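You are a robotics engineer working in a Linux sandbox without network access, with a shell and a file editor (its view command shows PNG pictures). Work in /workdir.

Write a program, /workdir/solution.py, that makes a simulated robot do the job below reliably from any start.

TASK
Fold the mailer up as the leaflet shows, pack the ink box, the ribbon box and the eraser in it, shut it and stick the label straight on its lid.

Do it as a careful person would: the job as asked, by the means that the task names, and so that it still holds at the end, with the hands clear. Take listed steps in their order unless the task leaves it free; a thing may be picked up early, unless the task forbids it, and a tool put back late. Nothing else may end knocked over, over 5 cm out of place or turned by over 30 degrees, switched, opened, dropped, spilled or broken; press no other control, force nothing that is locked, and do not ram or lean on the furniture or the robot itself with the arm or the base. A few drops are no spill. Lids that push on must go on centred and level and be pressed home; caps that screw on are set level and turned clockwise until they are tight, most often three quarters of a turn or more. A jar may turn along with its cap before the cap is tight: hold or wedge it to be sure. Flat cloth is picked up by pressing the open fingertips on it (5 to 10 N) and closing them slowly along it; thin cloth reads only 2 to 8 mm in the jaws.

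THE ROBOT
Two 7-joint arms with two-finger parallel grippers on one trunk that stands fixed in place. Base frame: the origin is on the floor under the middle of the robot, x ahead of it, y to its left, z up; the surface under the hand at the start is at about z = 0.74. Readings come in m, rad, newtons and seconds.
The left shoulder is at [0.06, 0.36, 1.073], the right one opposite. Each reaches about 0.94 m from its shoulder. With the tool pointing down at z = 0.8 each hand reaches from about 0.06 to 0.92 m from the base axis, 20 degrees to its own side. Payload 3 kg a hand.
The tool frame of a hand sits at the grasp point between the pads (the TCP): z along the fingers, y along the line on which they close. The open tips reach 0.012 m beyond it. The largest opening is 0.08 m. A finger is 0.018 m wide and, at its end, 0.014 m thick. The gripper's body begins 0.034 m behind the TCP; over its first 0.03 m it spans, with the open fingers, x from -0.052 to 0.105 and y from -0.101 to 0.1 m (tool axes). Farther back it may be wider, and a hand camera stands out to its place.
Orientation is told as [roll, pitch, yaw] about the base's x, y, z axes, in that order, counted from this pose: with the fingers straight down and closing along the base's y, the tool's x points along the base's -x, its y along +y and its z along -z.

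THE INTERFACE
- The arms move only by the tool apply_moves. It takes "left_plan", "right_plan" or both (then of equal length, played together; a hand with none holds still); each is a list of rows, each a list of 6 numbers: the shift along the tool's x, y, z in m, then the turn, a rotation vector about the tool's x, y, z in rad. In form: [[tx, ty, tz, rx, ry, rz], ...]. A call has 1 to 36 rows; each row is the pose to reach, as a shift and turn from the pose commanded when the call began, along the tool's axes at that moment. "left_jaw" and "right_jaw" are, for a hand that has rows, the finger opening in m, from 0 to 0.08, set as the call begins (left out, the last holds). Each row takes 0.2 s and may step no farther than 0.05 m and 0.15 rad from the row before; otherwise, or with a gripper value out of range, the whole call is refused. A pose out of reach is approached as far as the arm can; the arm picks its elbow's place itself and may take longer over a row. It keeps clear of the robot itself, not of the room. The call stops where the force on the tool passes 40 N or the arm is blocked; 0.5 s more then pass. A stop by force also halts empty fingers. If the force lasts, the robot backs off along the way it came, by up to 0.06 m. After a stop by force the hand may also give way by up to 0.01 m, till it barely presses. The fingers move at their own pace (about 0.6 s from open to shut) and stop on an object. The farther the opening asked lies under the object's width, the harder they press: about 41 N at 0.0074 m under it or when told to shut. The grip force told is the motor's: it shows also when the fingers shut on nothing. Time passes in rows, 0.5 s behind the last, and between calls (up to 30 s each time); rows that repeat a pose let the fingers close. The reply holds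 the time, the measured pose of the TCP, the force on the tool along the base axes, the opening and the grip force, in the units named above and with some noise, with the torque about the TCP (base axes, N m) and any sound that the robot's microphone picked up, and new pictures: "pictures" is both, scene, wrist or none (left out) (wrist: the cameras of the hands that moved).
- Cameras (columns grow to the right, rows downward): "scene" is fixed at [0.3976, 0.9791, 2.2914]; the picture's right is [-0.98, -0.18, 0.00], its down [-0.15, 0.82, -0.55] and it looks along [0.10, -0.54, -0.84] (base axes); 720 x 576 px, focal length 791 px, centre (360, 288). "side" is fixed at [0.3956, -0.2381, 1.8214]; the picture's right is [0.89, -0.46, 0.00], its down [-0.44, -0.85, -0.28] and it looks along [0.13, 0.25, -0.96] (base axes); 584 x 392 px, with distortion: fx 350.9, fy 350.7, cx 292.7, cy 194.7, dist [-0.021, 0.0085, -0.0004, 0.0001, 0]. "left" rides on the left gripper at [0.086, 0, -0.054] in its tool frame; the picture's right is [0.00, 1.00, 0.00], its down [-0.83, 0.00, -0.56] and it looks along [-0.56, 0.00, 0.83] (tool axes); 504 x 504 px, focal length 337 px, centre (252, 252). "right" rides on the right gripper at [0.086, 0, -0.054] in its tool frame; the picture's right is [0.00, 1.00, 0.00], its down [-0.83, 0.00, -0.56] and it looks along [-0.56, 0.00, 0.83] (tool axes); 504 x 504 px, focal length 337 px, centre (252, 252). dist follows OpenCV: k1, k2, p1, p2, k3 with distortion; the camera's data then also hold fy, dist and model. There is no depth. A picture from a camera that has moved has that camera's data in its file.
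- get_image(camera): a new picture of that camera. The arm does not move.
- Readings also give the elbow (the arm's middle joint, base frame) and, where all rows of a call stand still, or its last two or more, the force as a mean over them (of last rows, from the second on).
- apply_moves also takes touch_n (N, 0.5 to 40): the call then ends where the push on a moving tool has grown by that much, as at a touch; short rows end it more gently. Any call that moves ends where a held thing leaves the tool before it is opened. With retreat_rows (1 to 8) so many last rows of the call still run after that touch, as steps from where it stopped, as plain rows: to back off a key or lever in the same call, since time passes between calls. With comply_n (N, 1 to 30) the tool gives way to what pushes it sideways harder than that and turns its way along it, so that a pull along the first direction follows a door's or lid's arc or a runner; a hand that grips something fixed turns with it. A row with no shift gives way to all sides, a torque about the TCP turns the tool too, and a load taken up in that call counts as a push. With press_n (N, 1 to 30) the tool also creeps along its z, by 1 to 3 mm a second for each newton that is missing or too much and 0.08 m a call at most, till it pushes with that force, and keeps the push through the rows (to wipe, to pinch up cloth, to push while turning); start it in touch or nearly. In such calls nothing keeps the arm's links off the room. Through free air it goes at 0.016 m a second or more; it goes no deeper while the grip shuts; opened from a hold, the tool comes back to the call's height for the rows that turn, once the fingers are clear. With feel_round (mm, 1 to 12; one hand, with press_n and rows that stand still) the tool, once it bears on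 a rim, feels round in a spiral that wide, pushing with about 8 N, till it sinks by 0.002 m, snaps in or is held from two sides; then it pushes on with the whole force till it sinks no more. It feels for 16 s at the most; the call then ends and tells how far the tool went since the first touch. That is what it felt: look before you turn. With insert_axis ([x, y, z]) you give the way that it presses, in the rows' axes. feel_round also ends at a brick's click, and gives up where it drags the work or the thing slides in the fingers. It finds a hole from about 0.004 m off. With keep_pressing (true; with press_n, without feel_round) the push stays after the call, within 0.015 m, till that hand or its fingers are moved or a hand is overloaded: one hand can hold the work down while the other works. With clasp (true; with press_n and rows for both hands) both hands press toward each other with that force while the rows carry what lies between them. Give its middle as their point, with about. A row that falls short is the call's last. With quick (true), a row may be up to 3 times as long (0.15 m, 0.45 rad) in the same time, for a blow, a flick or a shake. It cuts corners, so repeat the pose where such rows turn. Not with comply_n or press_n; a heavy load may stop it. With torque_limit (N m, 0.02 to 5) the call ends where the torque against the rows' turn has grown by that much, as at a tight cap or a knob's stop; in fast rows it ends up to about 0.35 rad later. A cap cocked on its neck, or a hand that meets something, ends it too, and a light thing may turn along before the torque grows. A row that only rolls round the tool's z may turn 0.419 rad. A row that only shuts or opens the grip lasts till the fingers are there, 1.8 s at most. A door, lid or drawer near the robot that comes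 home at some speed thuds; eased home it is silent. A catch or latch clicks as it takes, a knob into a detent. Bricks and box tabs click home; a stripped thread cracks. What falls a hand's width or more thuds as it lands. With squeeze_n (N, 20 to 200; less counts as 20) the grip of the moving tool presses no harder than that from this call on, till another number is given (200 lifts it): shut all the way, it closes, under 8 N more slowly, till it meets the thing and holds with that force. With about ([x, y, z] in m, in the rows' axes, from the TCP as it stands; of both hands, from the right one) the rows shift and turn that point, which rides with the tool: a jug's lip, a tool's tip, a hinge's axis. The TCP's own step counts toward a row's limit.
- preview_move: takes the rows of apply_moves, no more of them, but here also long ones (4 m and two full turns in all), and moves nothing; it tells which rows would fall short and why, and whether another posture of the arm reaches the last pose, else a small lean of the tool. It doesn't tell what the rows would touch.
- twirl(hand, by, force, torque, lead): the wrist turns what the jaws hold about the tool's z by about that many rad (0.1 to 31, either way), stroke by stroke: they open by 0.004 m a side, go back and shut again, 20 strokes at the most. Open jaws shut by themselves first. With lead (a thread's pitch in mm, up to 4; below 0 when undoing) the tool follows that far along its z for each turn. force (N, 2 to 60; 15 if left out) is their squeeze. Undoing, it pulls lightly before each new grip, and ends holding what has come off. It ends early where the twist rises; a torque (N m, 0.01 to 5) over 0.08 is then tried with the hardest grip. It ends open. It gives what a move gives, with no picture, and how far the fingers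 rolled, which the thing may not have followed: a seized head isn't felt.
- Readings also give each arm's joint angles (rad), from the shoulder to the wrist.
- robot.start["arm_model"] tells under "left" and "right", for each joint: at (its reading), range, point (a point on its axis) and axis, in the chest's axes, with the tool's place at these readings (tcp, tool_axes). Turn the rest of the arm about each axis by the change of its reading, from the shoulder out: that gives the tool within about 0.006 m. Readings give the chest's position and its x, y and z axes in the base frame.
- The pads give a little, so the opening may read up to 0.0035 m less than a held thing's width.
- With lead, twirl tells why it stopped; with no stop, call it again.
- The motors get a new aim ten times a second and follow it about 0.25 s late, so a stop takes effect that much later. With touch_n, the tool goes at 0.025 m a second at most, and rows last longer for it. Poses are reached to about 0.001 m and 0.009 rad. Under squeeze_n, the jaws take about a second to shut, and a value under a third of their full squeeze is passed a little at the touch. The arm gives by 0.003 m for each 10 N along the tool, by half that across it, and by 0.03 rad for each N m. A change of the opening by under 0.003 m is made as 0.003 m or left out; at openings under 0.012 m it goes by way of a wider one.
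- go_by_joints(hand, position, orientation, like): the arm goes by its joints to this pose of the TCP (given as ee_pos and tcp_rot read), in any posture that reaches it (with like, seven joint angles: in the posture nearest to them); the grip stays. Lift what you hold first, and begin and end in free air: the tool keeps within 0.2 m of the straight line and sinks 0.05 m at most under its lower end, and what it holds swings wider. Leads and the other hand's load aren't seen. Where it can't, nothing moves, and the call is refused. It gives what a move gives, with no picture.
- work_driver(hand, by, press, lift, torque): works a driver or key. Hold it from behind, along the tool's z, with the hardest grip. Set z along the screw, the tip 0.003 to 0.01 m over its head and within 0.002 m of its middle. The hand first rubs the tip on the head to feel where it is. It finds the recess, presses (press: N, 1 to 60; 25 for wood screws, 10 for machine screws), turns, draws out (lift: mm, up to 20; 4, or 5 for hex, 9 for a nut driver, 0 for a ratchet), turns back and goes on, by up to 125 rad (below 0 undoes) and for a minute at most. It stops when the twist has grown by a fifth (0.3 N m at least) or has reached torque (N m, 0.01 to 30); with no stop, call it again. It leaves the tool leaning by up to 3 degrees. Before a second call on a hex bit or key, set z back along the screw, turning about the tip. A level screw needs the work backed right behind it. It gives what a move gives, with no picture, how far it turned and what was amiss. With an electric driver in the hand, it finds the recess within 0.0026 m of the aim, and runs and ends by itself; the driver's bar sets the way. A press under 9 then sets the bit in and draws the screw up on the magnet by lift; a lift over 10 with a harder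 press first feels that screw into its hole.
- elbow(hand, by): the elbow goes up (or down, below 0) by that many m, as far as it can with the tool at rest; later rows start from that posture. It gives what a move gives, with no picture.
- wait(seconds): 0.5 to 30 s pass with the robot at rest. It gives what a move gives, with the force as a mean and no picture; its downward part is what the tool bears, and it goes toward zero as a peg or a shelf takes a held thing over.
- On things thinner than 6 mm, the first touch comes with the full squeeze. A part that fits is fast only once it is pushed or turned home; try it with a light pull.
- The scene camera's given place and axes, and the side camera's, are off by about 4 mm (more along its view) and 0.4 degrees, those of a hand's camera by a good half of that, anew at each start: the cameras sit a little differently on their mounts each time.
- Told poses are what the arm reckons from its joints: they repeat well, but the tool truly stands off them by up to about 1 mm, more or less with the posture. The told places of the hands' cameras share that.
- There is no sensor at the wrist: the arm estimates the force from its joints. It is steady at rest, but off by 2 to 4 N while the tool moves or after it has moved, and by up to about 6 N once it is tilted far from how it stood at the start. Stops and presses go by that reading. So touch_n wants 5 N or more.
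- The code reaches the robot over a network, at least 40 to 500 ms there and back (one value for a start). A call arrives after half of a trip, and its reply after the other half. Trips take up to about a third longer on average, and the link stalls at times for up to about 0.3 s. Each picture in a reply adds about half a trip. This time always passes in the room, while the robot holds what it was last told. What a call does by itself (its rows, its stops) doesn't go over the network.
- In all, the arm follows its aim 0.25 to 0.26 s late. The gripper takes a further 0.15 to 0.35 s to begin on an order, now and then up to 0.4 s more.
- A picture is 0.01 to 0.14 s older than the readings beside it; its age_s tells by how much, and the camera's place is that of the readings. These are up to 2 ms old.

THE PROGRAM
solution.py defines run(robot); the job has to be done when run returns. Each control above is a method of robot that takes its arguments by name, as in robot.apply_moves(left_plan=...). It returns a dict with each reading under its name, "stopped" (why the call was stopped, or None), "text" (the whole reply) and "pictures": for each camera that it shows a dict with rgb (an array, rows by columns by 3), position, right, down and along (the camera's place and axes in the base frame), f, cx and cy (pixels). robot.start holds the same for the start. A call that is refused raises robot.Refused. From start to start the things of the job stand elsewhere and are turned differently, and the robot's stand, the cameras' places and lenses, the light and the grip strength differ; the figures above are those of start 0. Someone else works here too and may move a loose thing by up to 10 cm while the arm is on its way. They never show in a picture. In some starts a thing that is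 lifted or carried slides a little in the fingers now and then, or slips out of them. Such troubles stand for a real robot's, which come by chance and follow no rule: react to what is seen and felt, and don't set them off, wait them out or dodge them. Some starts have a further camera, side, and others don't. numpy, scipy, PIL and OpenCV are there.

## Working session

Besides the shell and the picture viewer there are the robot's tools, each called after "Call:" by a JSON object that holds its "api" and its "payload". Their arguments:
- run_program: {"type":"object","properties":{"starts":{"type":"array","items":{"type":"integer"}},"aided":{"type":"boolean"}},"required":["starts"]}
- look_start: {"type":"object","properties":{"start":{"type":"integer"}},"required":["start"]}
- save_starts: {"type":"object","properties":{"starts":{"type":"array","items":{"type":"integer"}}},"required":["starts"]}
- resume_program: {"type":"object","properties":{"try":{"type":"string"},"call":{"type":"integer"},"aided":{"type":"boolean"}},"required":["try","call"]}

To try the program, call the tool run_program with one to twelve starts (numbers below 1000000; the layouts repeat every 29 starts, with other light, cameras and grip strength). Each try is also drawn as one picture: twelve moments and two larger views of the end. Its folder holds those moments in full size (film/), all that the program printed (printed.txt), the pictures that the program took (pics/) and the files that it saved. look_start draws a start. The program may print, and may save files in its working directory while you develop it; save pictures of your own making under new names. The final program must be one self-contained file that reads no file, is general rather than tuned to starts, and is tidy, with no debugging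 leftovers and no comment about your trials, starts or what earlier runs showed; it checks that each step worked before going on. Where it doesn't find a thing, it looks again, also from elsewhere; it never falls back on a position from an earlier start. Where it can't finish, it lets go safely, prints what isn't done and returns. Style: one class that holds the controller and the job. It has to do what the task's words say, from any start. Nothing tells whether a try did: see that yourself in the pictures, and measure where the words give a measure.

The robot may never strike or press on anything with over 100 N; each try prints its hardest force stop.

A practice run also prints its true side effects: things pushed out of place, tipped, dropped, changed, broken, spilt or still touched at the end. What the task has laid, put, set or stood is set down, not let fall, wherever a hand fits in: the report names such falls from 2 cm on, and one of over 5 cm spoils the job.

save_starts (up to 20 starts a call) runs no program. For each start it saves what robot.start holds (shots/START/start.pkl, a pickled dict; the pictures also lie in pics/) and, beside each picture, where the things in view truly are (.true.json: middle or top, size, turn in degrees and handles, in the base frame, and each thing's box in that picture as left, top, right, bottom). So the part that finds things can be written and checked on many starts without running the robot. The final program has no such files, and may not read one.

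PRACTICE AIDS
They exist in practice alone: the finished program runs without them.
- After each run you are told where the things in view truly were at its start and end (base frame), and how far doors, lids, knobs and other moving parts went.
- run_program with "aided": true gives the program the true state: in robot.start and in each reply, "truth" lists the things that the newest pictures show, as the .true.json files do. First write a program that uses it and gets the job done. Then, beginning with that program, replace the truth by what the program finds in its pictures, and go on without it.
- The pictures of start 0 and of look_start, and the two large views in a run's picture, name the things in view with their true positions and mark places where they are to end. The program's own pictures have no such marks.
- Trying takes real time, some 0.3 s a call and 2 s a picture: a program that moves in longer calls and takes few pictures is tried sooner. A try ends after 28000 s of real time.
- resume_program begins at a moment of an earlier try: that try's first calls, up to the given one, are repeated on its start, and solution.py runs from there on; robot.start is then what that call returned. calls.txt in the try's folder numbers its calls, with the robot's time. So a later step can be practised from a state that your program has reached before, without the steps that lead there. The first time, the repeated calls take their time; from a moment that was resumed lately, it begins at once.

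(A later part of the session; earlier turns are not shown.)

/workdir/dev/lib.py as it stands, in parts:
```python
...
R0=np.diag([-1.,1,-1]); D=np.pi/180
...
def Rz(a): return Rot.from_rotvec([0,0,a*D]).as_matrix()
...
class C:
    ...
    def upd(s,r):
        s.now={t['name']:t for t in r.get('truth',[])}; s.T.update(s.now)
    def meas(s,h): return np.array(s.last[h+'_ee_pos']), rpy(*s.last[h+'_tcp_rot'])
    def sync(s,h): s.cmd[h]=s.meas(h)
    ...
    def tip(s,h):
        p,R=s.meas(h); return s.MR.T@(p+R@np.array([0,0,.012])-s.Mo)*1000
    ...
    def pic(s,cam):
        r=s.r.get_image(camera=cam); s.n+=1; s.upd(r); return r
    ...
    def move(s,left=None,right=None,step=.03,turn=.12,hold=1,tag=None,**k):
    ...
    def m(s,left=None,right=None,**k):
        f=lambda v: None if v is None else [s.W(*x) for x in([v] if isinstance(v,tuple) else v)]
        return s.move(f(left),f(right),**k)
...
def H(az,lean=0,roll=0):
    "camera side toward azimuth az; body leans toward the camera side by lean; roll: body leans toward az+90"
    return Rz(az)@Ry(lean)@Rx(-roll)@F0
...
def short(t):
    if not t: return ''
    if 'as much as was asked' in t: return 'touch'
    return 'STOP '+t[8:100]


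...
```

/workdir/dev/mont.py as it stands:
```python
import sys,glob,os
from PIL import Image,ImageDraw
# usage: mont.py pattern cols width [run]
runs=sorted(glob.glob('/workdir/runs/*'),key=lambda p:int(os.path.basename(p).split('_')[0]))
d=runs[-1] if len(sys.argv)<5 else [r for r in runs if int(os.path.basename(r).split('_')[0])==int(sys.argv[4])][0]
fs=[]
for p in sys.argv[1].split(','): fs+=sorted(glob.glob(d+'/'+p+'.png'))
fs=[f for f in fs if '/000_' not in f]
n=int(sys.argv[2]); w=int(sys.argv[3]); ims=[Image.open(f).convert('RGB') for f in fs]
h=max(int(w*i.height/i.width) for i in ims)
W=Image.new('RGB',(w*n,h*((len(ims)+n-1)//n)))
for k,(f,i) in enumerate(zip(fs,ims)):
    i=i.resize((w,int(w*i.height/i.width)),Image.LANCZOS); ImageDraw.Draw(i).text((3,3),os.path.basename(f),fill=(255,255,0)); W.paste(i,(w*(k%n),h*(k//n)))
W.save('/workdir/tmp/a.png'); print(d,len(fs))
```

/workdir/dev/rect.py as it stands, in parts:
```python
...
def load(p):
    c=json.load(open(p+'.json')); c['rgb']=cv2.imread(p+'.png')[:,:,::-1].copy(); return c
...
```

View /workdir/tmp/a.png

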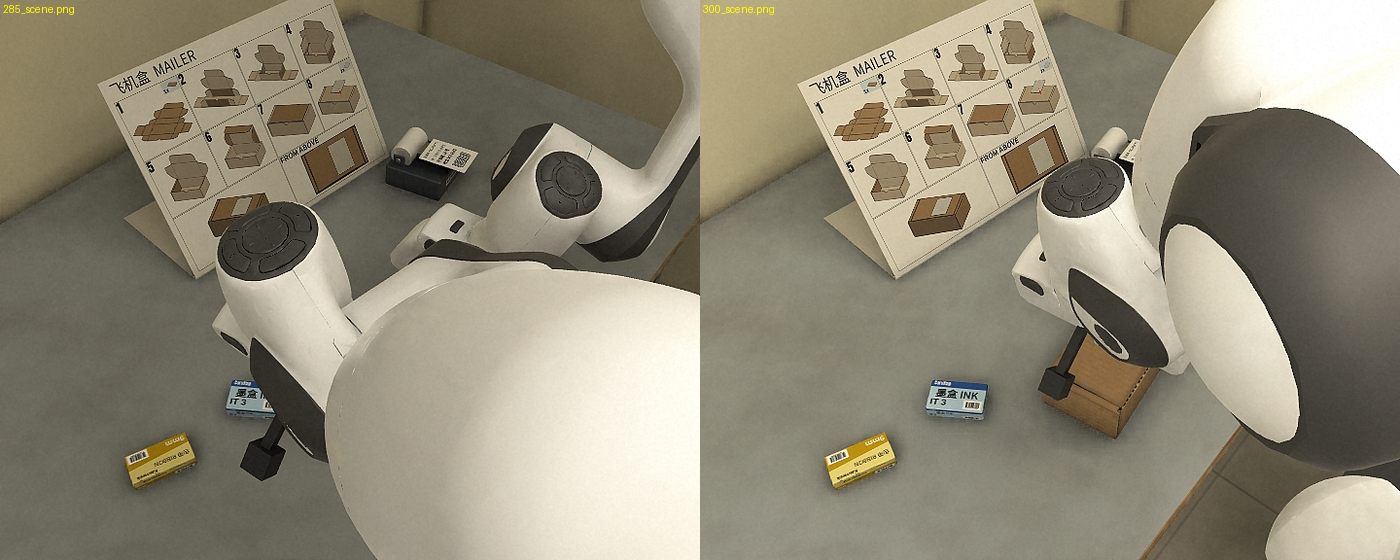

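```bash
cd /workdir; cat > solution.py <<'E'
import sys; sys.path.insert(0,'/workdir/dev')
from steps import *
def look(c,h,target,cam,az=None):
    "camera at cam looking at target (world), picture's right horizontal"
    a=np.array(target)-cam; a/=np.linalg.norm(a); r=np.cross(a,[0,0,1.]); r/=np.linalg.norm(r); d=np.cross(a,r)
    Mw=np.c_[r,d,a]; Mt=np.array([[0,1,0],[-.83,0,-.56],[-.56,0,.83]]).T; Mt/=np.linalg.norm(Mt,axis=0)
    R=Mw@Mt.T; return (np.array(cam)-R@[.086,0,-.054],R)
def run(robot):
    c=C(robot); c.load(72)
    c.m(left=([-200,0,220],H(180,0)))
    L=np.array([.652,-.262,.799])
    c.m(right=([200,0,220],H(-90)))
    c.move(right=look(c,'right',L+[.01,0,-.01],L+[-.13,0,.12]),right_jaw=.08,pictures='wrist')
    c.move(right=look(c,'right',L+[.01,0,-.02],L+[-.08,-.13,.09]),pictures='wrist')
    c.m(right=([200,0,260],H(-90)))
    c.move(right=look(c,'right',[.87,-.13,.85],np.array([.66,-.11,.97])),pictures='wrist')
E
```

```text
(no output)
```

Call:
{"api": "resume_program", "payload": {"try": "072_start16", "call": 236, "aided": true}}

```text
start 16: the program ran to its end; ended at 544 s after 5 calls; force stops 0; side effects: none; picture: runs/073_start16/film.png
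truly, at the start (base frame, m): mailer middle [0.454, -0.014, 0.741], turned -85.0 degrees; ink box middle [0.584, 0.256, 0.749], turned -146.0 degrees; mailer inside top [0.458, -0.014, 0.743], turned -85.0 degrees; ribbon box middle [0.611, 0.391, 0.748], turned 67.0 degrees; eraser middle [0.57, -0.343, 0.748], turned -16.0 degrees; label middle [0.652, -0.262, 0.799], turned -79.0 degrees; label feeder middle [0.689, -0.254, 0.775], turned -79.0 degrees; mailer right lid wing middle [0.621, -0.103, 0.741], turned to 0.0 degrees (shut 90.0, open 0.0); mailer right back ear middle [0.542, -0.12, 0.741], turned to 0.0 degrees (shut 90.0, open 0.0); mailer right inner wall middle [0.469, -0.198, 0.741], turned to -0.0 degrees (shut 90.0, open 0.0); mailer left lid wing middle [0.604, 0.101, 0.741], turned to 0.0 degrees (shut 90.0, open 0.0); mailer right wall top middle [0.467, -0.168, 0.741], turned to -0.0 degrees (shut 90.0, open 0.0); leaflet middle [0.882, -0.057, 0.873], turned -95.0 degrees; mailer left back ear middle [0.523, 0.104, 0.741], turned to 0.0 degrees (shut 90.0, open 0.0); mailer right outer wall middle [0.464, -0.136, 0.741], turned to -0.0 degrees (shut 90.0, open 0.0); mailer left inner wall middle [0.439, 0.17, 0.741], turned to -0.0 degrees (shut 90.0, open 0.0)
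truly, at the end (base frame, m): ink box middle [0.584, 0.256, 0.749], turned -146.0 degrees; ribbon box middle [0.611, 0.391, 0.748], turned 67.0 degrees; eraser middle [0.57, -0.343, 0.748], turned -16.0 degrees; label middle [0.652, -0.262, 0.799], turned -79.0 degrees; label feeder middle [0.689, -0.254, 0.775], turned -79.0 degrees; mailer left wall top middle [0.45, 0.174, 0.799], turned to 86.3 degrees (shut 90.0, open 0.0); mailer left outer wall middle [0.449, 0.177, 0.77], turned to 89.5 degrees (shut 90.0, open 0.0); mailer left lid wing middle [0.453, 0.161, 0.776], turned to 103.3 degrees (shut 90.0, open 0.0); mailer lid middle [0.463, 0.085, 0.796], turned to 91.4 degrees (shut 90.0, open 0.0); mailer back wall middle [0.513, 0.092, 0.77], turned to 91.2 degrees (shut 90.0, open 0.0); mailer tuck flap middle [0.414, 0.078, 0.769], turned to 88.2 degrees (shut 90.0, open 0.0); mailer right wall top middle [0.475, -0.005, 0.799], turned to 88.1 degrees (shut 90.0, open 0.0); mailer right outer wall middle [0.476, -0.008, 0.77], turned to 89.5 degrees (shut 90.0, open 0.0); leaflet middle [0.882, -0.057, 0.873], turned -95.0 degrees
truly, parts that move: mailer right lid wing turns from 90 (shut) to 0 (open) degrees: 0 at the start, 0 to 89 on the way, 88.9 at the end; mailer right back ear turns from 90 (shut) to 0 (open) degrees: 0 at the start, 0 to 0 on the way, 0 at the end; mailer right inner wall turns from 90 (shut) to 0 (open) degrees: -0 at the start, -0 to 91.2 on the way, 91.2 at the end; mailer left lid wing turns from 90 (shut) to 0 (open) degrees: 0 at the start, 0 to 172 on the way, 103.3 at the end; mailer right wall top turns from 90 (shut) to 0 (open) degrees: -0 at the start, -0 to 89.4 on the way, 88.1 at the end; mailer left back ear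 turns from 90 (shut) to 0 (open) degrees: 0 at the start, 0 to 0 on the way, 0 at the end; mailer right outer wall turns from 90 (shut) to 0 (open) degrees: -0 at the start, -0 to 89.5 on the way, 89.5 at the end; mailer left inner wall turns from 90 (shut) to 0 (open) degrees: -0 at the start, -0 to -0 on the way, -0 at the end
state 525.2 528.8
right hand out of reach, approached as far as the arm can: row 9 (row 9: joint 2, 5 at its end (1 is at the shoulder); short by 0.007 m and 0.07 rad)
```

```bash
cd /workdir; python3 dev/mont.py 'pics/*right' 3 600
```

```text
/workdir/runs/073_start16 2
```

View /workdir/tmp/a.png

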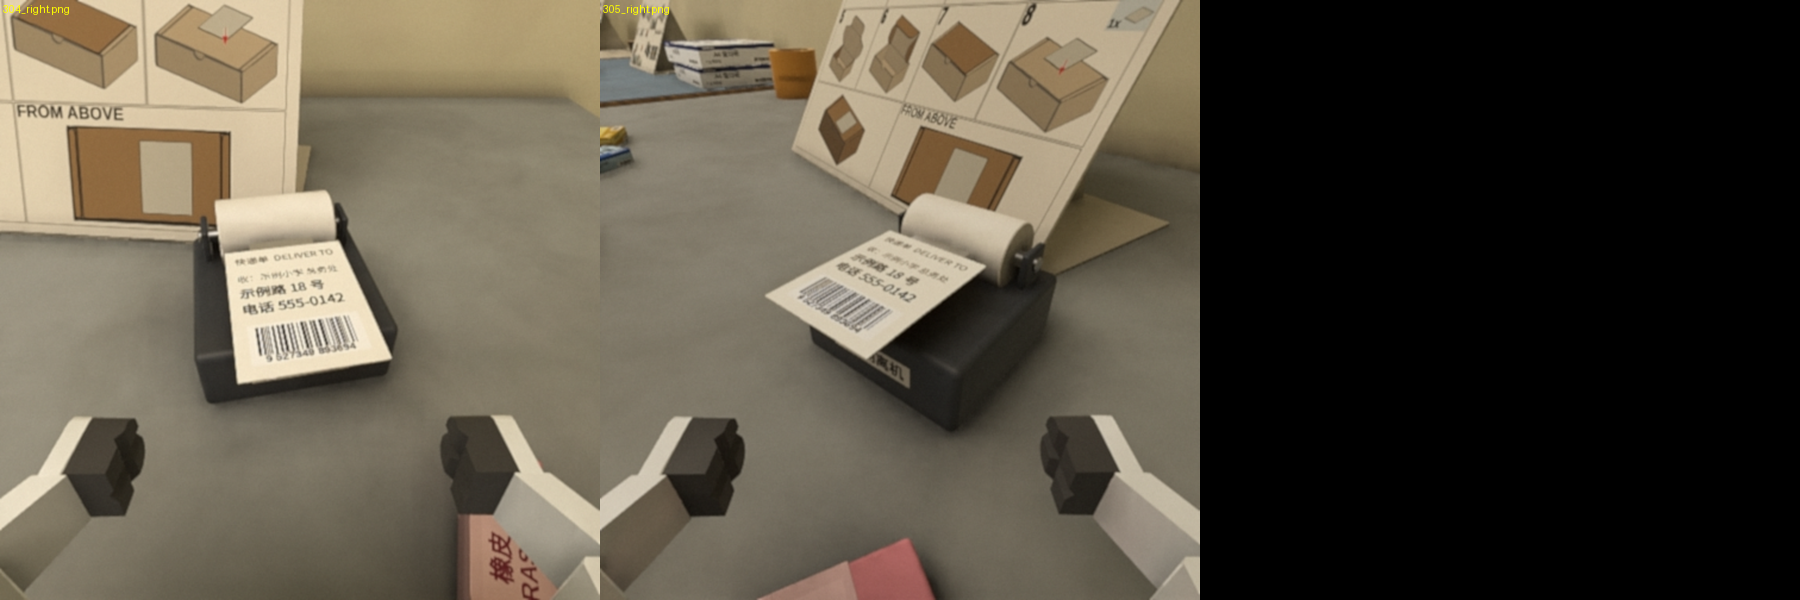

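```bash
cd /workdir; cat >> dev/steps.py <<'E'
def look(target,cam):
    "camera at cam looking at target (world), picture's right horizontal"
    a=np.array(target)-cam; a/=np.linalg.norm(a); r=np.cross(a,[0,0,1.]); r/=np.linalg.norm(r); d=np.cross(a,r)
    Mw=np.c_[r,d,a]; Mt=np.array([[0,1,0],[-.83,0,-.56],[-.56,0,.83]]).T; Mt/=np.linalg.norm(Mt,axis=0)
    R=Mw@Mt.T; return (np.array(cam)-R@[.086,0,-.054],R)
def lab(c,tag,h='right'):
    t=c.now.get('label'); print(f'[{c.n}]',tag,np.round(c.tip(h)).astype(int),np.round(c.F(h),1),'o%.1f'%(c.last[h+'_opening']*1e3),t and (np.round(c.MR.T@(np.array(t['centre'])-c.Mo)*1000),t['yaw'],t['tilt'],t['size']),short(c.last['stopped']),'q',*np.round(c.last[h+'_joint angles'][3:7],1))
E
cat > solution.py <<'E'
import sys; sys.path.insert(0,'/workdir/dev')
from steps import *
def run(robot):
    c=C(robot); c.load(73)
    L=np.array([.652,-.262,.799]); c.Mo=L*[1,1,0]+[0,0,.74]; c.MR=Rz(-79)
    c.move(left=look(L+[-.03,0,0],L+[.0,.22,.11]))
    R=H(0,0,-45)
    c.m(right=[([0,-90,170],H(-45,0,-10)),([0,-70,130],R),([0,-45,80],R),([0,-35,60],R),([0,-20,58],R)],right_jaw=.03,pictures='both'); lab(c,'in'); c.pic('left')
    c.m(right=[([0,-31,60],R)],right_jaw=0,hold=6,step=.003,pictures='both'); lab(c,'shut'); c.pic('left')
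    c.m(right=[([0,-36,66],R)],hold=1,step=.003,pictures='both'); lab(c,'pull'); c.pic('left')
    c.m(right=[([0,-50,90],R)],hold=1,step=.005,pictures='both'); lab(c,'pull'); c.pic('left')
    c.m(right=[([0,-70,140],R)],hold=1,step=.01,pictures='both'); lab(c,'pull'); c.pic('left')
E
```

```text
(no output)
```

Call:
{"api": "resume_program", "payload": {"try": "073_start16", "call": 239, "aided": true}}

```text
start 16: the program ran to its end; ended at 563 s after 12 calls; force stops 0; side effects: none; picture: runs/074_start16/film.png
truly, at the start (base frame, m): mailer middle [0.454, -0.014, 0.741], turned -85.0 degrees; ink box middle [0.584, 0.256, 0.749], turned -146.0 degrees; mailer inside top [0.458, -0.014, 0.743], turned -85.0 degrees; ribbon box middle [0.611, 0.391, 0.748], turned 67.0 degrees; eraser middle [0.57, -0.343, 0.748], turned -16.0 degrees; label middle [0.652, -0.262, 0.799], turned -79.0 degrees; label feeder middle [0.689, -0.254, 0.775], turned -79.0 degrees; mailer right lid wing middle [0.621, -0.103, 0.741], turned to 0.0 degrees (shut 90.0, open 0.0); mailer right back ear middle [0.542, -0.12, 0.741], turned to 0.0 degrees (shut 90.0, open 0.0); mailer right inner wall middle [0.469, -0.198, 0.741], turned to -0.0 degrees (shut 90.0, open 0.0); mailer left lid wing middle [0.604, 0.101, 0.741], turned to 0.0 degrees (shut 90.0, open 0.0); mailer right wall top middle [0.467, -0.168, 0.741], turned to -0.0 degrees (shut 90.0, open 0.0); leaflet middle [0.882, -0.057, 0.873], turned -95.0 degrees; mailer left back ear middle [0.523, 0.104, 0.741], turned to 0.0 degrees (shut 90.0, open 0.0); mailer right outer wall middle [0.464, -0.136, 0.741], turned to -0.0 degrees (shut 90.0, open 0.0); mailer left inner wall middle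 [0.439, 0.17, 0.741], turned to -0.0 degrees (shut 90.0, open 0.0)
truly, at the end (base frame, m): ink box middle [0.584, 0.256, 0.749], turned -146.0 degrees; ribbon box middle [0.611, 0.391, 0.748], turned 67.0 degrees; eraser middle [0.57, -0.343, 0.748], turned -16.0 degrees; label middle [0.652, -0.262, 0.799], turned -79.0 degrees; label feeder middle [0.689, -0.254, 0.775], turned -79.0 degrees; mailer right wall top middle [0.475, -0.005, 0.799], turned to 88.1 degrees (shut 90.0, open 0.0); mailer right outer wall middle [0.476, -0.008, 0.77], turned to 89.5 degrees (shut 90.0, open 0.0); mailer right inner wall middle [0.475, -0.001, 0.771], turned to 91.2 degrees (shut 90.0, open 0.0); leaflet middle [0.882, -0.057, 0.873], turned -95.0 degrees; mailer back wall middle [0.513, 0.092, 0.77], turned to 91.2 degrees (shut 90.0, open 0.0); mailer lid middle [0.463, 0.085, 0.796], turned to 91.4 degrees (shut 90.0, open 0.0); mailer tuck flap middle [0.414, 0.078, 0.769], turned to 88.2 degrees (shut 90.0, open 0.0); mailer front wall middle [0.411, 0.077, 0.77], turned to 89.3 degrees (shut 90.0, open 0.0); mailer left lid wing middle [0.453, 0.161, 0.776], turned to 103.3 degrees (shut 90.0, open 0.0); mailer left wall top middle [0.45, 0.174, 0.799], turned to 86.3 degrees (shut 90.0, open 0.0); mailer left inner wall middle [0.45, 0.17, 0.771], turned to 93.0 degrees (shut 90.0, open 0.0)
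truly, parts that move: mailer right lid wing turns from 90 (shut) to 0 (open) degrees: 0 at the start, 0 to 88.9 on the way, 88.9 at the end; mailer right back ear turns from 90 (shut) to 0 (open) degrees: 0 at the start, 0 to 0 on the way, 0 at the end; mailer right inner wall turns from 90 (shut) to 0 (open) degrees: -0 at the start, -0 to 91.2 on the way, 91.2 at the end; mailer left lid wing turns from 90 (shut) to 0 (open) degrees: 0 at the start, 0 to 103.3 on the way, 103.3 at the end; mailer right wall top turns from 90 (shut) to 0 (open) degrees: -0 at the start, -0 to 88.1 on the way, 88.1 at the end; mailer left back ear turns from 90 (shut) to 0 (open) degrees: 0 at the start, 0 to 0 on the way, 0 at the end; mailer right outer wall turns from 90 (shut) to 0 (open) degrees: -0 at the start, -0 to 89.5 on the way, 89.5 at the end; mailer left inner wall turns from 90 (shut) to 0 (open) degrees: -0 at the start, -0 to 93 on the way, 93 at the end
state 541.0 539.7
[3] in [ -8 -33  74] [3.8 2.5 1.7] o29.6 (array([ 0.,  0., 59.]), -79.0, 0, [0.06, 0.08, 0.0])  q 2.2 -2.8 0.4 1.3
[5] shut [-11 -43  76] [3.  2.7 1.4] o0.0 (array([ 0.,  0., 59.]), -79.0, 0, [0.06, 0.08, 0.0])  q 2.3 -2.8 0.4 1.3
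[7] pull [-11 -48  82] [3.  2.3 1.1] o0.0 (array([ 0.,  0., 59.]), -79.0, 0, [0.06, 0.08, 0.0])  q 2.3 -2.8 0.4 1.3
[9] pull [ -9 -64 105] [2.2 3.9 0.9] o0.0 (array([ 0.,  0., 59.]), -79.0, 0, [0.06, 0.08, 0.0])  q 2.3 -2.8 0.3 1.3
[11] pull [ -3 -86 154] [2.5 4.1 0.6] o0.0 (array([ 0.,  0., 59.]), -79.0, 0, [0.06, 0.08, 0.0])  q 2.4 -2.9 0.2 1.5
```

```bash
cd /workdir; python3 dev/mont.py 'pics/*left,pics/*right' 5 380
```

```text
/workdir/runs/074_start16 10
```

View /workdir/tmp/a.png

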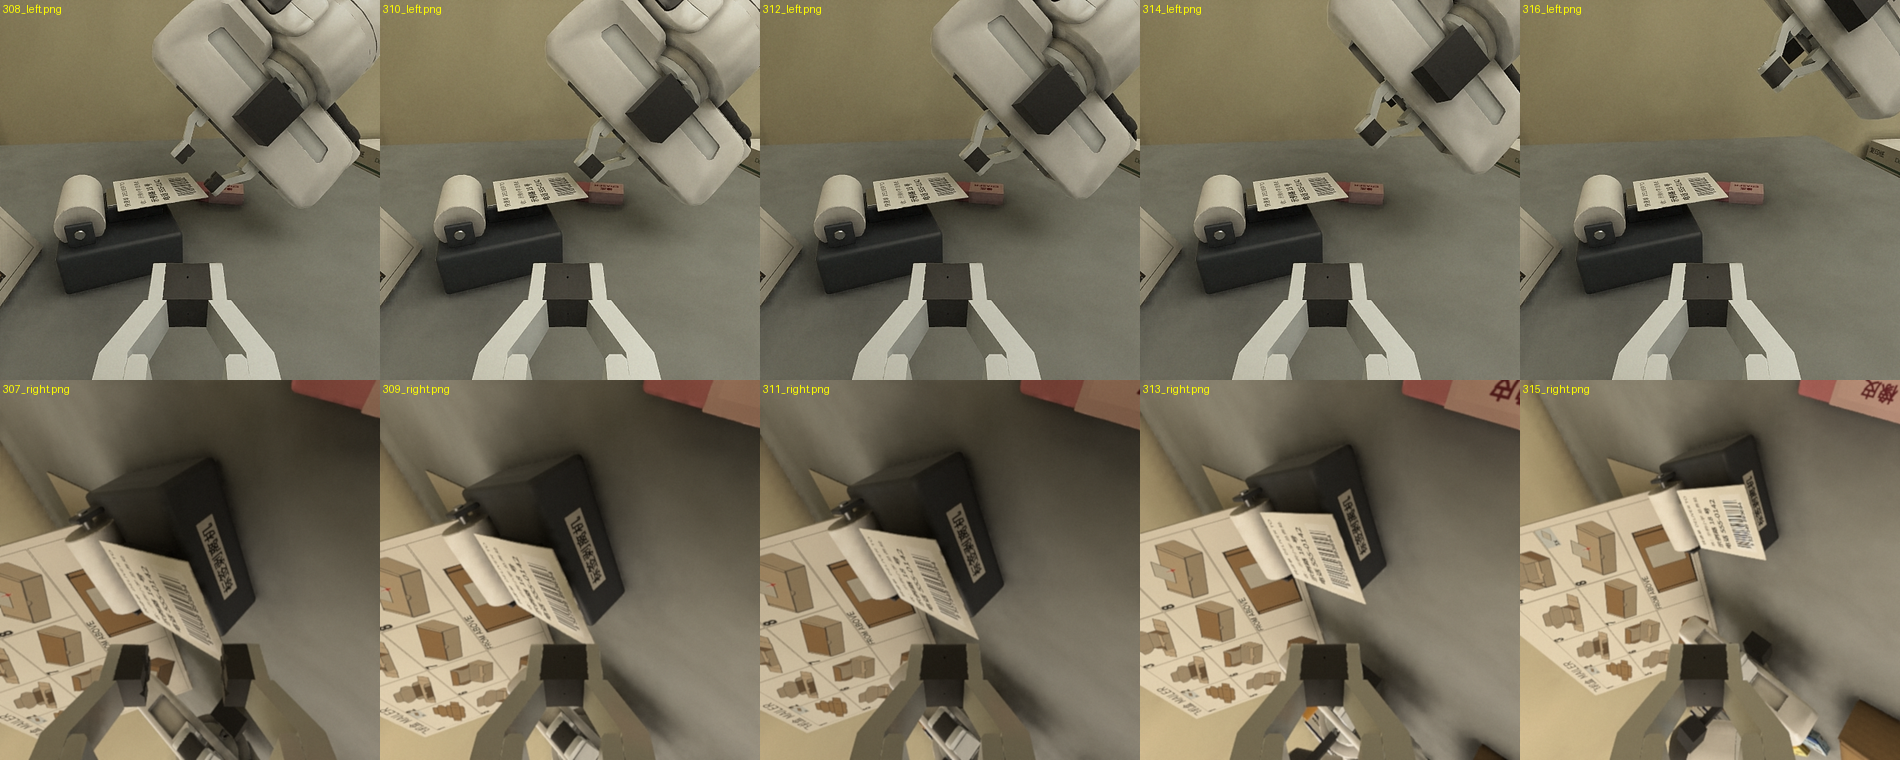

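```bash
cd /workdir; sed -i "s/c=C(robot); c.load(73)/c=C(robot)/" solution.py; sed -i "s/,pictures='both')/)/g" solution.py; sed -i "s/right_jaw=.03,pictures='both'/right_jaw=.03/; s/c.m(right=\[(\[0,-90,170\],H(-45,0,-10)),(\[0,-70,130\],R),/c.m(right=[([0,-90,170],H(-45,0,-10)),([0,-70,130],R)],hold=3); c.sync('right'); c.m(right=[/" solution.py; cat solution.py | tail -8
```

```text
    L=np.array([.652,-.262,.799]); c.Mo=L*[1,1,0]+[0,0,.74]; c.MR=Rz(-79)
    c.move(left=look(L+[-.03,0,0],L+[.0,.22,.11]))
    R=H(0,0,-45)
    c.m(right=[([0,-90,170],H(-45,0,-10)),([0,-70,130],R)],hold=3); c.sync('right'); c.m(right=[([0,-45,80],R),([0,-35,60],R),([0,-20,58],R)],right_jaw=.03); lab(c,'in'); c.pic('left')
    c.m(right=[([0,-31,60],R)],right_jaw=0,hold=6,step=.003); lab(c,'shut'); c.pic('left')
    c.m(right=[([0,-36,66],R)],hold=1,step=.003); lab(c,'pull'); c.pic('left')
    c.m(right=[([0,-50,90],R)],hold=1,step=.005); lab(c,'pull'); c.pic('left')
    c.m(right=[([0,-70,140],R)],hold=1,step=.01); lab(c,'pull'); c.pic('left')
```

Call:
{"api": "resume_program", "payload": {"try": "073_start16", "call": 239, "aided": true}}

```text
start 16: the program ran to its end; ended at 563 s after 13 calls; force stops 0; side effects: mo label is still touched; picture: runs/075_start16/film.png
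truly, at the start (base frame, m): mailer middle [0.454, -0.014, 0.741], turned -85.0 degrees; ink box middle [0.584, 0.256, 0.749], turned -146.0 degrees; mailer inside top [0.458, -0.014, 0.743], turned -85.0 degrees; ribbon box middle [0.611, 0.391, 0.748], turned 67.0 degrees; eraser middle [0.57, -0.343, 0.748], turned -16.0 degrees; label middle [0.652, -0.262, 0.799], turned -79.0 degrees; label feeder middle [0.689, -0.254, 0.775], turned -79.0 degrees; mailer right lid wing middle [0.621, -0.103, 0.741], turned to 0.0 degrees (shut 90.0, open 0.0); mailer right back ear middle [0.542, -0.12, 0.741], turned to 0.0 degrees (shut 90.0, open 0.0); mailer right inner wall middle [0.469, -0.198, 0.741], turned to -0.0 degrees (shut 90.0, open 0.0); mailer left lid wing middle [0.604, 0.101, 0.741], turned to 0.0 degrees (shut 90.0, open 0.0); mailer right wall top middle [0.467, -0.168, 0.741], turned to -0.0 degrees (shut 90.0, open 0.0); leaflet middle [0.882, -0.057, 0.873], turned -95.0 degrees; mailer left back ear middle [0.523, 0.104, 0.741], turned to 0.0 degrees (shut 90.0, open 0.0); mailer right outer wall middle [0.464, -0.136, 0.741], turned to -0.0 degrees (shut 90.0, open 0.0); mailer left inner wall middle [0.439, 0.17, 0.741], turned to -0.0 degrees (shut 90.0, open 0.0)
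truly, at the end (base frame, m): ink box middle [0.584, 0.256, 0.749], turned -146.0 degrees; ribbon box middle [0.611, 0.391, 0.748], turned 67.0 degrees; eraser middle [0.57, -0.343, 0.748], turned -16.0 degrees; label middle [0.599, -0.271, 0.861], turned -79.0 degrees; label feeder middle [0.689, -0.254, 0.775], turned -79.0 degrees; mailer right wall top middle [0.475, -0.005, 0.799], turned to 88.1 degrees (shut 90.0, open 0.0); mailer right outer wall middle [0.476, -0.008, 0.77], turned to 89.5 degrees (shut 90.0, open 0.0); mailer right inner wall middle [0.475, -0.001, 0.771], turned to 91.2 degrees (shut 90.0, open 0.0); leaflet middle [0.882, -0.057, 0.873], turned -95.0 degrees; mailer back wall middle [0.513, 0.092, 0.77], turned to 91.2 degrees (shut 90.0, open 0.0); mailer lid middle [0.463, 0.085, 0.796], turned to 91.4 degrees (shut 90.0, open 0.0); mailer tuck flap middle [0.414, 0.078, 0.769], turned to 88.2 degrees (shut 90.0, open 0.0); mailer front wall middle [0.411, 0.077, 0.77], turned to 89.3 degrees (shut 90.0, open 0.0); mailer left lid wing middle [0.453, 0.161, 0.776], turned to 103.3 degrees (shut 90.0, open 0.0); mailer left wall top middle [0.45, 0.174, 0.799], turned to 86.3 degrees (shut 90.0, open 0.0); mailer left inner wall middle [0.45, 0.17, 0.771], turned to 93.0 degrees (shut 90.0, open 0.0)
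truly, parts that move: mailer right lid wing turns from 90 (shut) to 0 (open) degrees: 0 at the start, 0 to 88.9 on the way, 88.9 at the end; mailer right back ear turns from 90 (shut) to 0 (open) degrees: 0 at the start, 0 to 0 on the way, 0 at the end; mailer right inner wall turns from 90 (shut) to 0 (open) degrees: -0 at the start, -0 to 91.2 on the way, 91.2 at the end; mailer left lid wing turns from 90 (shut) to 0 (open) degrees: 0 at the start, 0 to 103.3 on the way, 103.3 at the end; mailer right wall top turns from 90 (shut) to 0 (open) degrees: -0 at the start, -0 to 88.1 on the way, 88.1 at the end; mailer left back ear turns from 90 (shut) to 0 (open) degrees: 0 at the start, 0 to 0 on the way, 0 at the end; mailer right outer wall turns from 90 (shut) to 0 (open) degrees: -0 at the start, -0 to 89.5 on the way, 89.5 at the end; mailer left inner wall turns from 90 (shut) to 0 (open) degrees: -0 at the start, -0 to 93 on the way, 93 at the end
[4] in [  0 -19  58] [4.4 2.6 1.4] o29.6 (array([ 0.,  0., 59.]), -79.0, 0, [0.06, 0.08, 0.0])  q 2.2 -2.7 0.4 0.7
[6] shut [  0 -30  60] [0.8 1.8 0.8] o0.4 (array([ -1., -13.,  71.]), -79.0, 47, [0.06, 0.08, 0.0])  q 2.2 -2.8 0.4 0.8
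[8] pull [  0 -35  66] [2.  2.8 0.4] o0.4 (array([ -1., -10.,  67.]), -79.0, 10, [0.06, 0.08, 0.0])  q 2.2 -2.8 0.4 0.8
[10] pull [  0 -50  90] [2.5 3.7 1. ] o0.4 (array([ -0., -27.,  80.]), -79.0, 30, [0.06, 0.08, 0.0])  q 2.3 -2.8 0.3 0.8
[12] pull [  0 -70 140] [2.4 3.2 0. ] o0.4 (array([ -1., -54., 121.]), -79.0, 49, [0.06, 0.08, 0.0])  q 2.4 -2.7 0.2 0.8
```

```bash
cd /workdir; python3 - <<'E'
import glob
from PIL import Image
d=sorted(glob.glob('runs/*'))[-1]; fs=sorted(glob.glob(d+'/pics/*left.png'))[-5:]
W=Image.new('RGB',(1800,400))
for k,f in enumerate(fs): W.paste(Image.open(f).crop((120,100,390,400)).resize((360,400),Image.LANCZOS),(360*k,0))
W.save('tmp/a.png')
E
```

```text
(no output)
```

View /workdir/tmp/a.png

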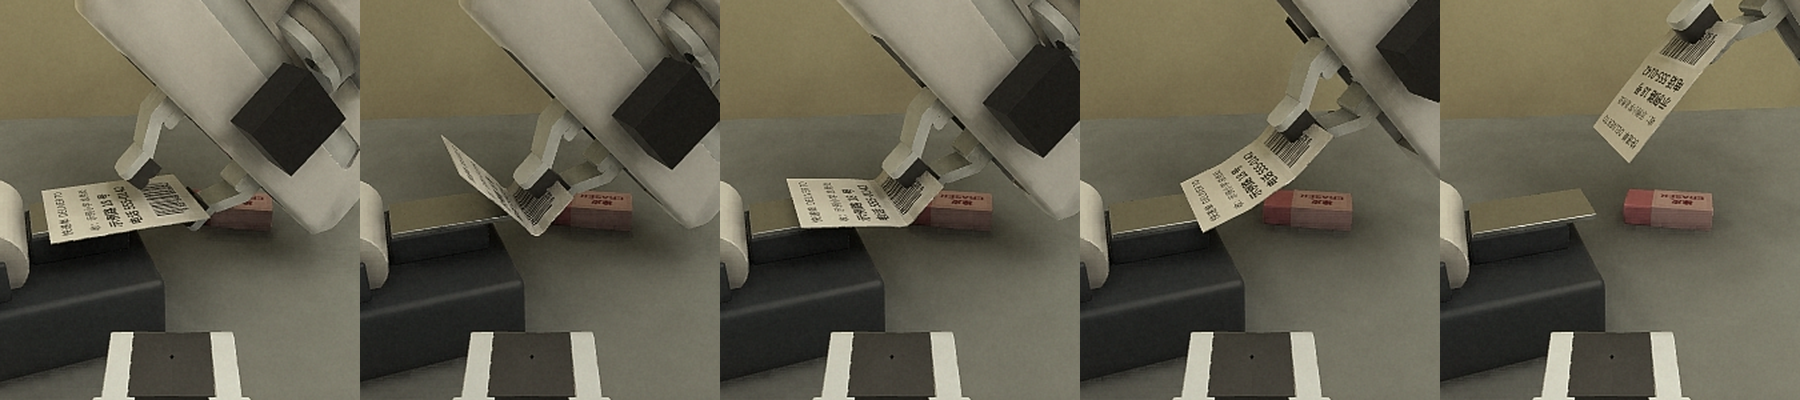

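```bash
cd /workdir; tail -1 runs/075_start16/calls.txt
cat > solution.py <<'E'
import sys; sys.path.insert(0,'/workdir/dev')
from steps import *
def run(robot):
    c=C(robot); c.load(75)
    c.Mo=np.array([.462,.0845,.74]); c.MR=Rz(-81.6); R=H(0,0,-45); x=20
    c.m(left=[([x-60,170,200],H(135,20)),([x,150,130],H(90,35))],left_jaw=.02)
    c.m(right=[([150,-20,200],R),([x,-3,150],R),([x,-3,115],R)],hold=3); lab(c,'over'); c.pic('left')
    for y,z in((-3,107),(-8,98),(-15,86),(-21,75),(-22,71)):
        c.m(right=[([x,y,z],R)],step=.003,hold=2); lab(c,z)
    c.pic('left')
    c.m(left=[([x,50,85],H(90,35)),([x,27,72],H(90,35))]); c.m(left=[([x,27,62],H(90,35))],step=.002,hold=2); lab(c,'press','left'); c.pic('scene')
    c.m(right=[([x,-22,73],R)],right_jaw=.006,hold=4); lab(c,'open'); c.pic('right')
    for y,z in((-28,77),(-36,80),(-46,84),(-70,100)):
        c.m(right=[([x,y,z],R)],step=.003,hold=2); lab(c,y); c.pic('right')
    c.m(left=[([x,27,75],H(90,35)),([x,100,130],H(90,35))],pictures='both'); lab(c,'up','left')
E
```

```text
252 562.4 s get_image
```

Call:
{"api": "resume_program", "payload": {"try": "075_start16", "call": 251, "aided": true}}

```text
start 16: the program ran to its end; ended at 568 s after 1 calls; force stops 0; side effects: mo label is still touched; picture: runs/076_start16/film.png
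truly, at the start (base frame, m): mailer middle [0.454, -0.014, 0.741], turned -85.0 degrees; ink box middle [0.584, 0.256, 0.749], turned -146.0 degrees; mailer inside top [0.458, -0.014, 0.743], turned -85.0 degrees; ribbon box middle [0.611, 0.391, 0.748], turned 67.0 degrees; eraser middle [0.57, -0.343, 0.748], turned -16.0 degrees; label middle [0.652, -0.262, 0.799], turned -79.0 degrees; label feeder middle [0.689, -0.254, 0.775], turned -79.0 degrees; mailer right lid wing middle [0.621, -0.103, 0.741], turned to 0.0 degrees (shut 90.0, open 0.0); mailer right back ear middle [0.542, -0.12, 0.741], turned to 0.0 degrees (shut 90.0, open 0.0); mailer right inner wall middle [0.469, -0.198, 0.741], turned to -0.0 degrees (shut 90.0, open 0.0); mailer left lid wing middle [0.604, 0.101, 0.741], turned to 0.0 degrees (shut 90.0, open 0.0); mailer right wall top middle [0.467, -0.168, 0.741], turned to -0.0 degrees (shut 90.0, open 0.0); leaflet middle [0.882, -0.057, 0.873], turned -95.0 degrees; mailer left back ear middle [0.523, 0.104, 0.741], turned to 0.0 degrees (shut 90.0, open 0.0); mailer right outer wall middle [0.464, -0.136, 0.741], turned to -0.0 degrees (shut 90.0, open 0.0); mailer left inner wall middle [0.439, 0.17, 0.741], turned to -0.0 degrees (shut 90.0, open 0.0)
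truly, at the end (base frame, m): ink box middle [0.584, 0.256, 0.749], turned -146.0 degrees; ribbon box middle [0.611, 0.391, 0.748], turned 67.0 degrees; eraser middle [0.57, -0.343, 0.748], turned -16.0 degrees; label middle [0.598, -0.272, 0.861], turned -79.0 degrees; label feeder middle [0.689, -0.254, 0.775], turned -79.0 degrees; mailer back wall middle [0.513, 0.092, 0.77], turned to 91.2 degrees (shut 90.0, open 0.0); mailer lid middle [0.463, 0.085, 0.796], turned to 91.4 degrees (shut 90.0, open 0.0); mailer right wall top middle [0.475, -0.005, 0.799], turned to 88.1 degrees (shut 90.0, open 0.0); mailer right inner wall middle [0.475, -0.001, 0.771], turned to 91.2 degrees (shut 90.0, open 0.0); mailer right outer wall middle [0.476, -0.008, 0.77], turned to 89.5 degrees (shut 90.0, open 0.0); mailer left wall top middle [0.45, 0.174, 0.799], turned to 86.3 degrees (shut 90.0, open 0.0); mailer left lid wing middle [0.453, 0.161, 0.776], turned to 103.3 degrees (shut 90.0, open 0.0); mailer left inner wall middle [0.45, 0.17, 0.771], turned to 93.0 degrees (shut 90.0, open 0.0); mailer left outer wall middle [0.449, 0.177, 0.77], turned to 89.5 degrees (shut 90.0, open 0.0); mailer tuck flap middle [0.414, 0.078, 0.769], turned to 88.2 degrees (shut 90.0, open 0.0); mailer front wall middle [0.411, 0.077, 0.77], turned to 89.3 degrees (shut 90.0, open 0.0)
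truly, parts that move: mailer right lid wing turns from 90 (shut) to 0 (open) degrees: 0 at the start, 0 to 88.9 on the way, 88.9 at the end; mailer right back ear turns from 90 (shut) to 0 (open) degrees: 0 at the start, 0 to 0 on the way, 0 at the end; mailer right inner wall turns from 90 (shut) to 0 (open) degrees: -0 at the start, -0 to 91.2 on the way, 91.2 at the end; mailer left lid wing turns from 90 (shut) to 0 (open) degrees: 0 at the start, 0 to 103.3 on the way, 103.3 at the end; mailer right wall top turns from 90 (shut) to 0 (open) degrees: -0 at the start, -0 to 88.1 on the way, 88.1 at the end; mailer left back ear turns from 90 (shut) to 0 (open) degrees: 0 at the start, 0 to 0 on the way, 0 at the end; mailer right outer wall turns from 90 (shut) to 0 (open) degrees: -0 at the start, -0 to 89.5 on the way, 89.5 at the end; mailer left inner wall turns from 90 (shut) to 0 (open) degrees: -0 at the start, -0 to 93 on the way, 93 at the end
state 562.4 562.4
left hand out of reach, approached as far as the arm can: row 18 (row 18: joint 5, 6 at its end (1 is at the shoulder); short by 0.004 m and 0.052 rad)
```

```bash
cd /workdir; python3 dev/mont.py 'pics/*left,pics/*right,pics/*scene' 5 380
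```

```text
Traceback (most recent call last):
  File "/workdir/dev/mont.py", line 10, in <module>
    h=max(int(w*i.height/i.width) for i in ims)
ValueError: max() iterable argument is empty
```

View /workdir/tmp/a.png

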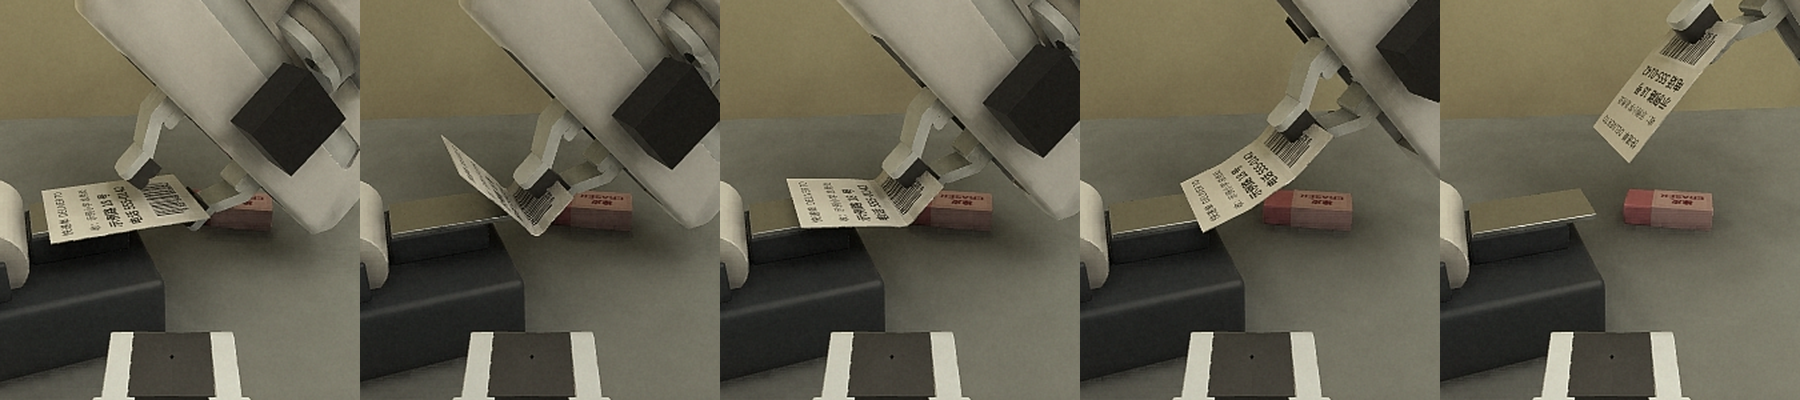

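```bash
cd /workdir; cat dev/fk.py; python3 - <<'E'
import pickle,numpy as np
s=pickle.load(open('shots/16/start.pkl','rb'))
print(s.keys())
m=s['arm_model']
for h in('left','right'):
    print(h,{k:(v if k!='joints' else '') for k,v in m[h].items()} if isinstance(m[h],dict) else '')
    for j in m[h]['joints']: print(j)
E
tail -1 runs/076*/q.txt; tail -3 runs/075*/q.txt
```

```text
import pickle,numpy as np,json,sys
from scipy.spatial.transform import Rotation as Rot
def fk(m,q):
    R=np.eye(3); t=np.zeros(3); P=[]
    for p0,a0,at,a in zip(m['point'],m['axis'],m['at'],q):
        p=R@np.array(p0)+t; ax=R@np.array(a0); P.append((p,ax))
        Q=Rot.from_rotvec(ax*(a-at)).as_matrix(); R=Q@R; t=Q@(t-p)+p
    return P,R@np.array(m['tcp'])+t,R
if __name__=='__main__':
    s=pickle.load(open('/workdir/shots/16/start.pkl','rb')); n,ql,qr=json.loads(open(sys.argv[1]).readlines()[-1])
    for h,q in(('left',ql),('right',qr)):
        m=s['arm_model'][h]; P,t,R=fk(m,q); print(h,[np.round(p+s['chest position'],2).tolist() for p,a in P[2:]],np.round(t+s['chest position'],3))
dict_keys(['stopped', 'text', 'clock', 'left_ee_pos', 'left_tcp_rot', 'left_wrist_force', 'left_moment', 'left_opening', 'left_grasp_force', 'left_joint angles', 'left_elbow', 'right_ee_pos', 'right_tcp_rot', 'right_wrist_force', 'right_moment', 'right_opening', 'right_grasp_force', 'right_joint angles', 'right_elbow', 'chest position', 'chest axes', 'pictures', 'arm_model'])
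left {'at': [0.13247, 0.07103, 0.08098, 1.98531, -0.00646, 1.08577, 0.21572], 'range': [[-2.86234, 2.86234], [-1.72788, 1.72788], [-2.86234, 2.86234], [0.10472, 3.03687], [-2.86234, 2.86234], [-0.57596, 3.12414], [-3.64774, 2.07694]], 'point': [[0.06, 0.36, 0.0], [0.06, 0.36, 0.0], [0.0822, 0.357, 0.3152], [0.1626, 0.3396, 0.3094], [0.5321, 0.2589, 0.2032], [0.5321, 0.2589, 0.2032], [0.618, 0.2401, 0.0962]], 'axis': [[0.0, 0.0, -1.0], [0.1321, 0.9912, 0.0], [-0.0703, 0.0094, -0.9975], [0.2117, 0.9773, -0.0057], [-0.8639, 0.1899, 0.4665], [0.2146, 0.9767, 0.0], [0.0003, -0.0001, 1.0]], 'slides': [False, False, False, False, False, False, False], 'tcp': [0.618, 0.2401, -0.0038], 'tool_axes': [[-1.0, 0.0006, 0.0003], [0.0006, 1.0, 0.0001], [-0.0003, 0.0001, -1.0]]}
[1, [-0.279, 0.883, 0.888, 1.484, 2.852, -0.572, 0.81], [-0.927, 0.398, 0.976, 2.356, -2.683, 0.248, 0.763]]
[8, [0.579, 1.136, -0.227, 1.398, 2.051, 1.635, 0.646], [-0.681, 0.63, 0.738, 2.217, -2.765, 0.361, 0.761]]
[10, [0.579, 1.136, -0.227, 1.398, 2.051, 1.635, 0.646], [-0.731, 0.538, 0.785, 2.276, -2.758, 0.328, 0.794]]
[12, [0.579, 1.136, -0.227, 1.396, 2.051, 1.634, 0.646], [-0.927, 0.398, 0.976, 2.356, -2.681, 0.248, 0.763]]Traceback (most recent call last):
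  File "<stdin>", line 7, in <module>
KeyError: 'joints'
```

```bash
cd /workdir; cat >> dev/lib.py <<'E'
def _goj(s,h,pose,like=None,world=False):
    p,R=pose if world else s.W(*pose)
    k={} if like is None else {'like':like}
    s.last=s.r.go_by_joints(hand=h,position=[float(v) for v in p],orientation=[float(v) for v in Rot.from_matrix(R@R0.T).as_euler('xyz')],**k); s.n+=1; s.upd(s.last); s.sync(h)
    print('goj',h,np.round(s.last[h+'_joint angles'],1),'err %.1f'%(1e3*np.linalg.norm(s.meas(h)[0]-p)),s.last['clock'])
C.goj=_goj
E
python3 - <<'E'
s=open('solution.py').read()
s=s.replace("c.m(left=[([x-60,170,200],H(135,20)),([x,150,130],H(90,35))],left_jaw=.02)","c.goj('left',([x-40,150,220],H(90,20)),[.3,.4,.1,1.9,0,1.,-2.7]); c.m(left=[([x,150,130],H(90,35))],left_jaw=.02)")
open('solution.py','w').write(s)
E
```

```text
(no output)
```

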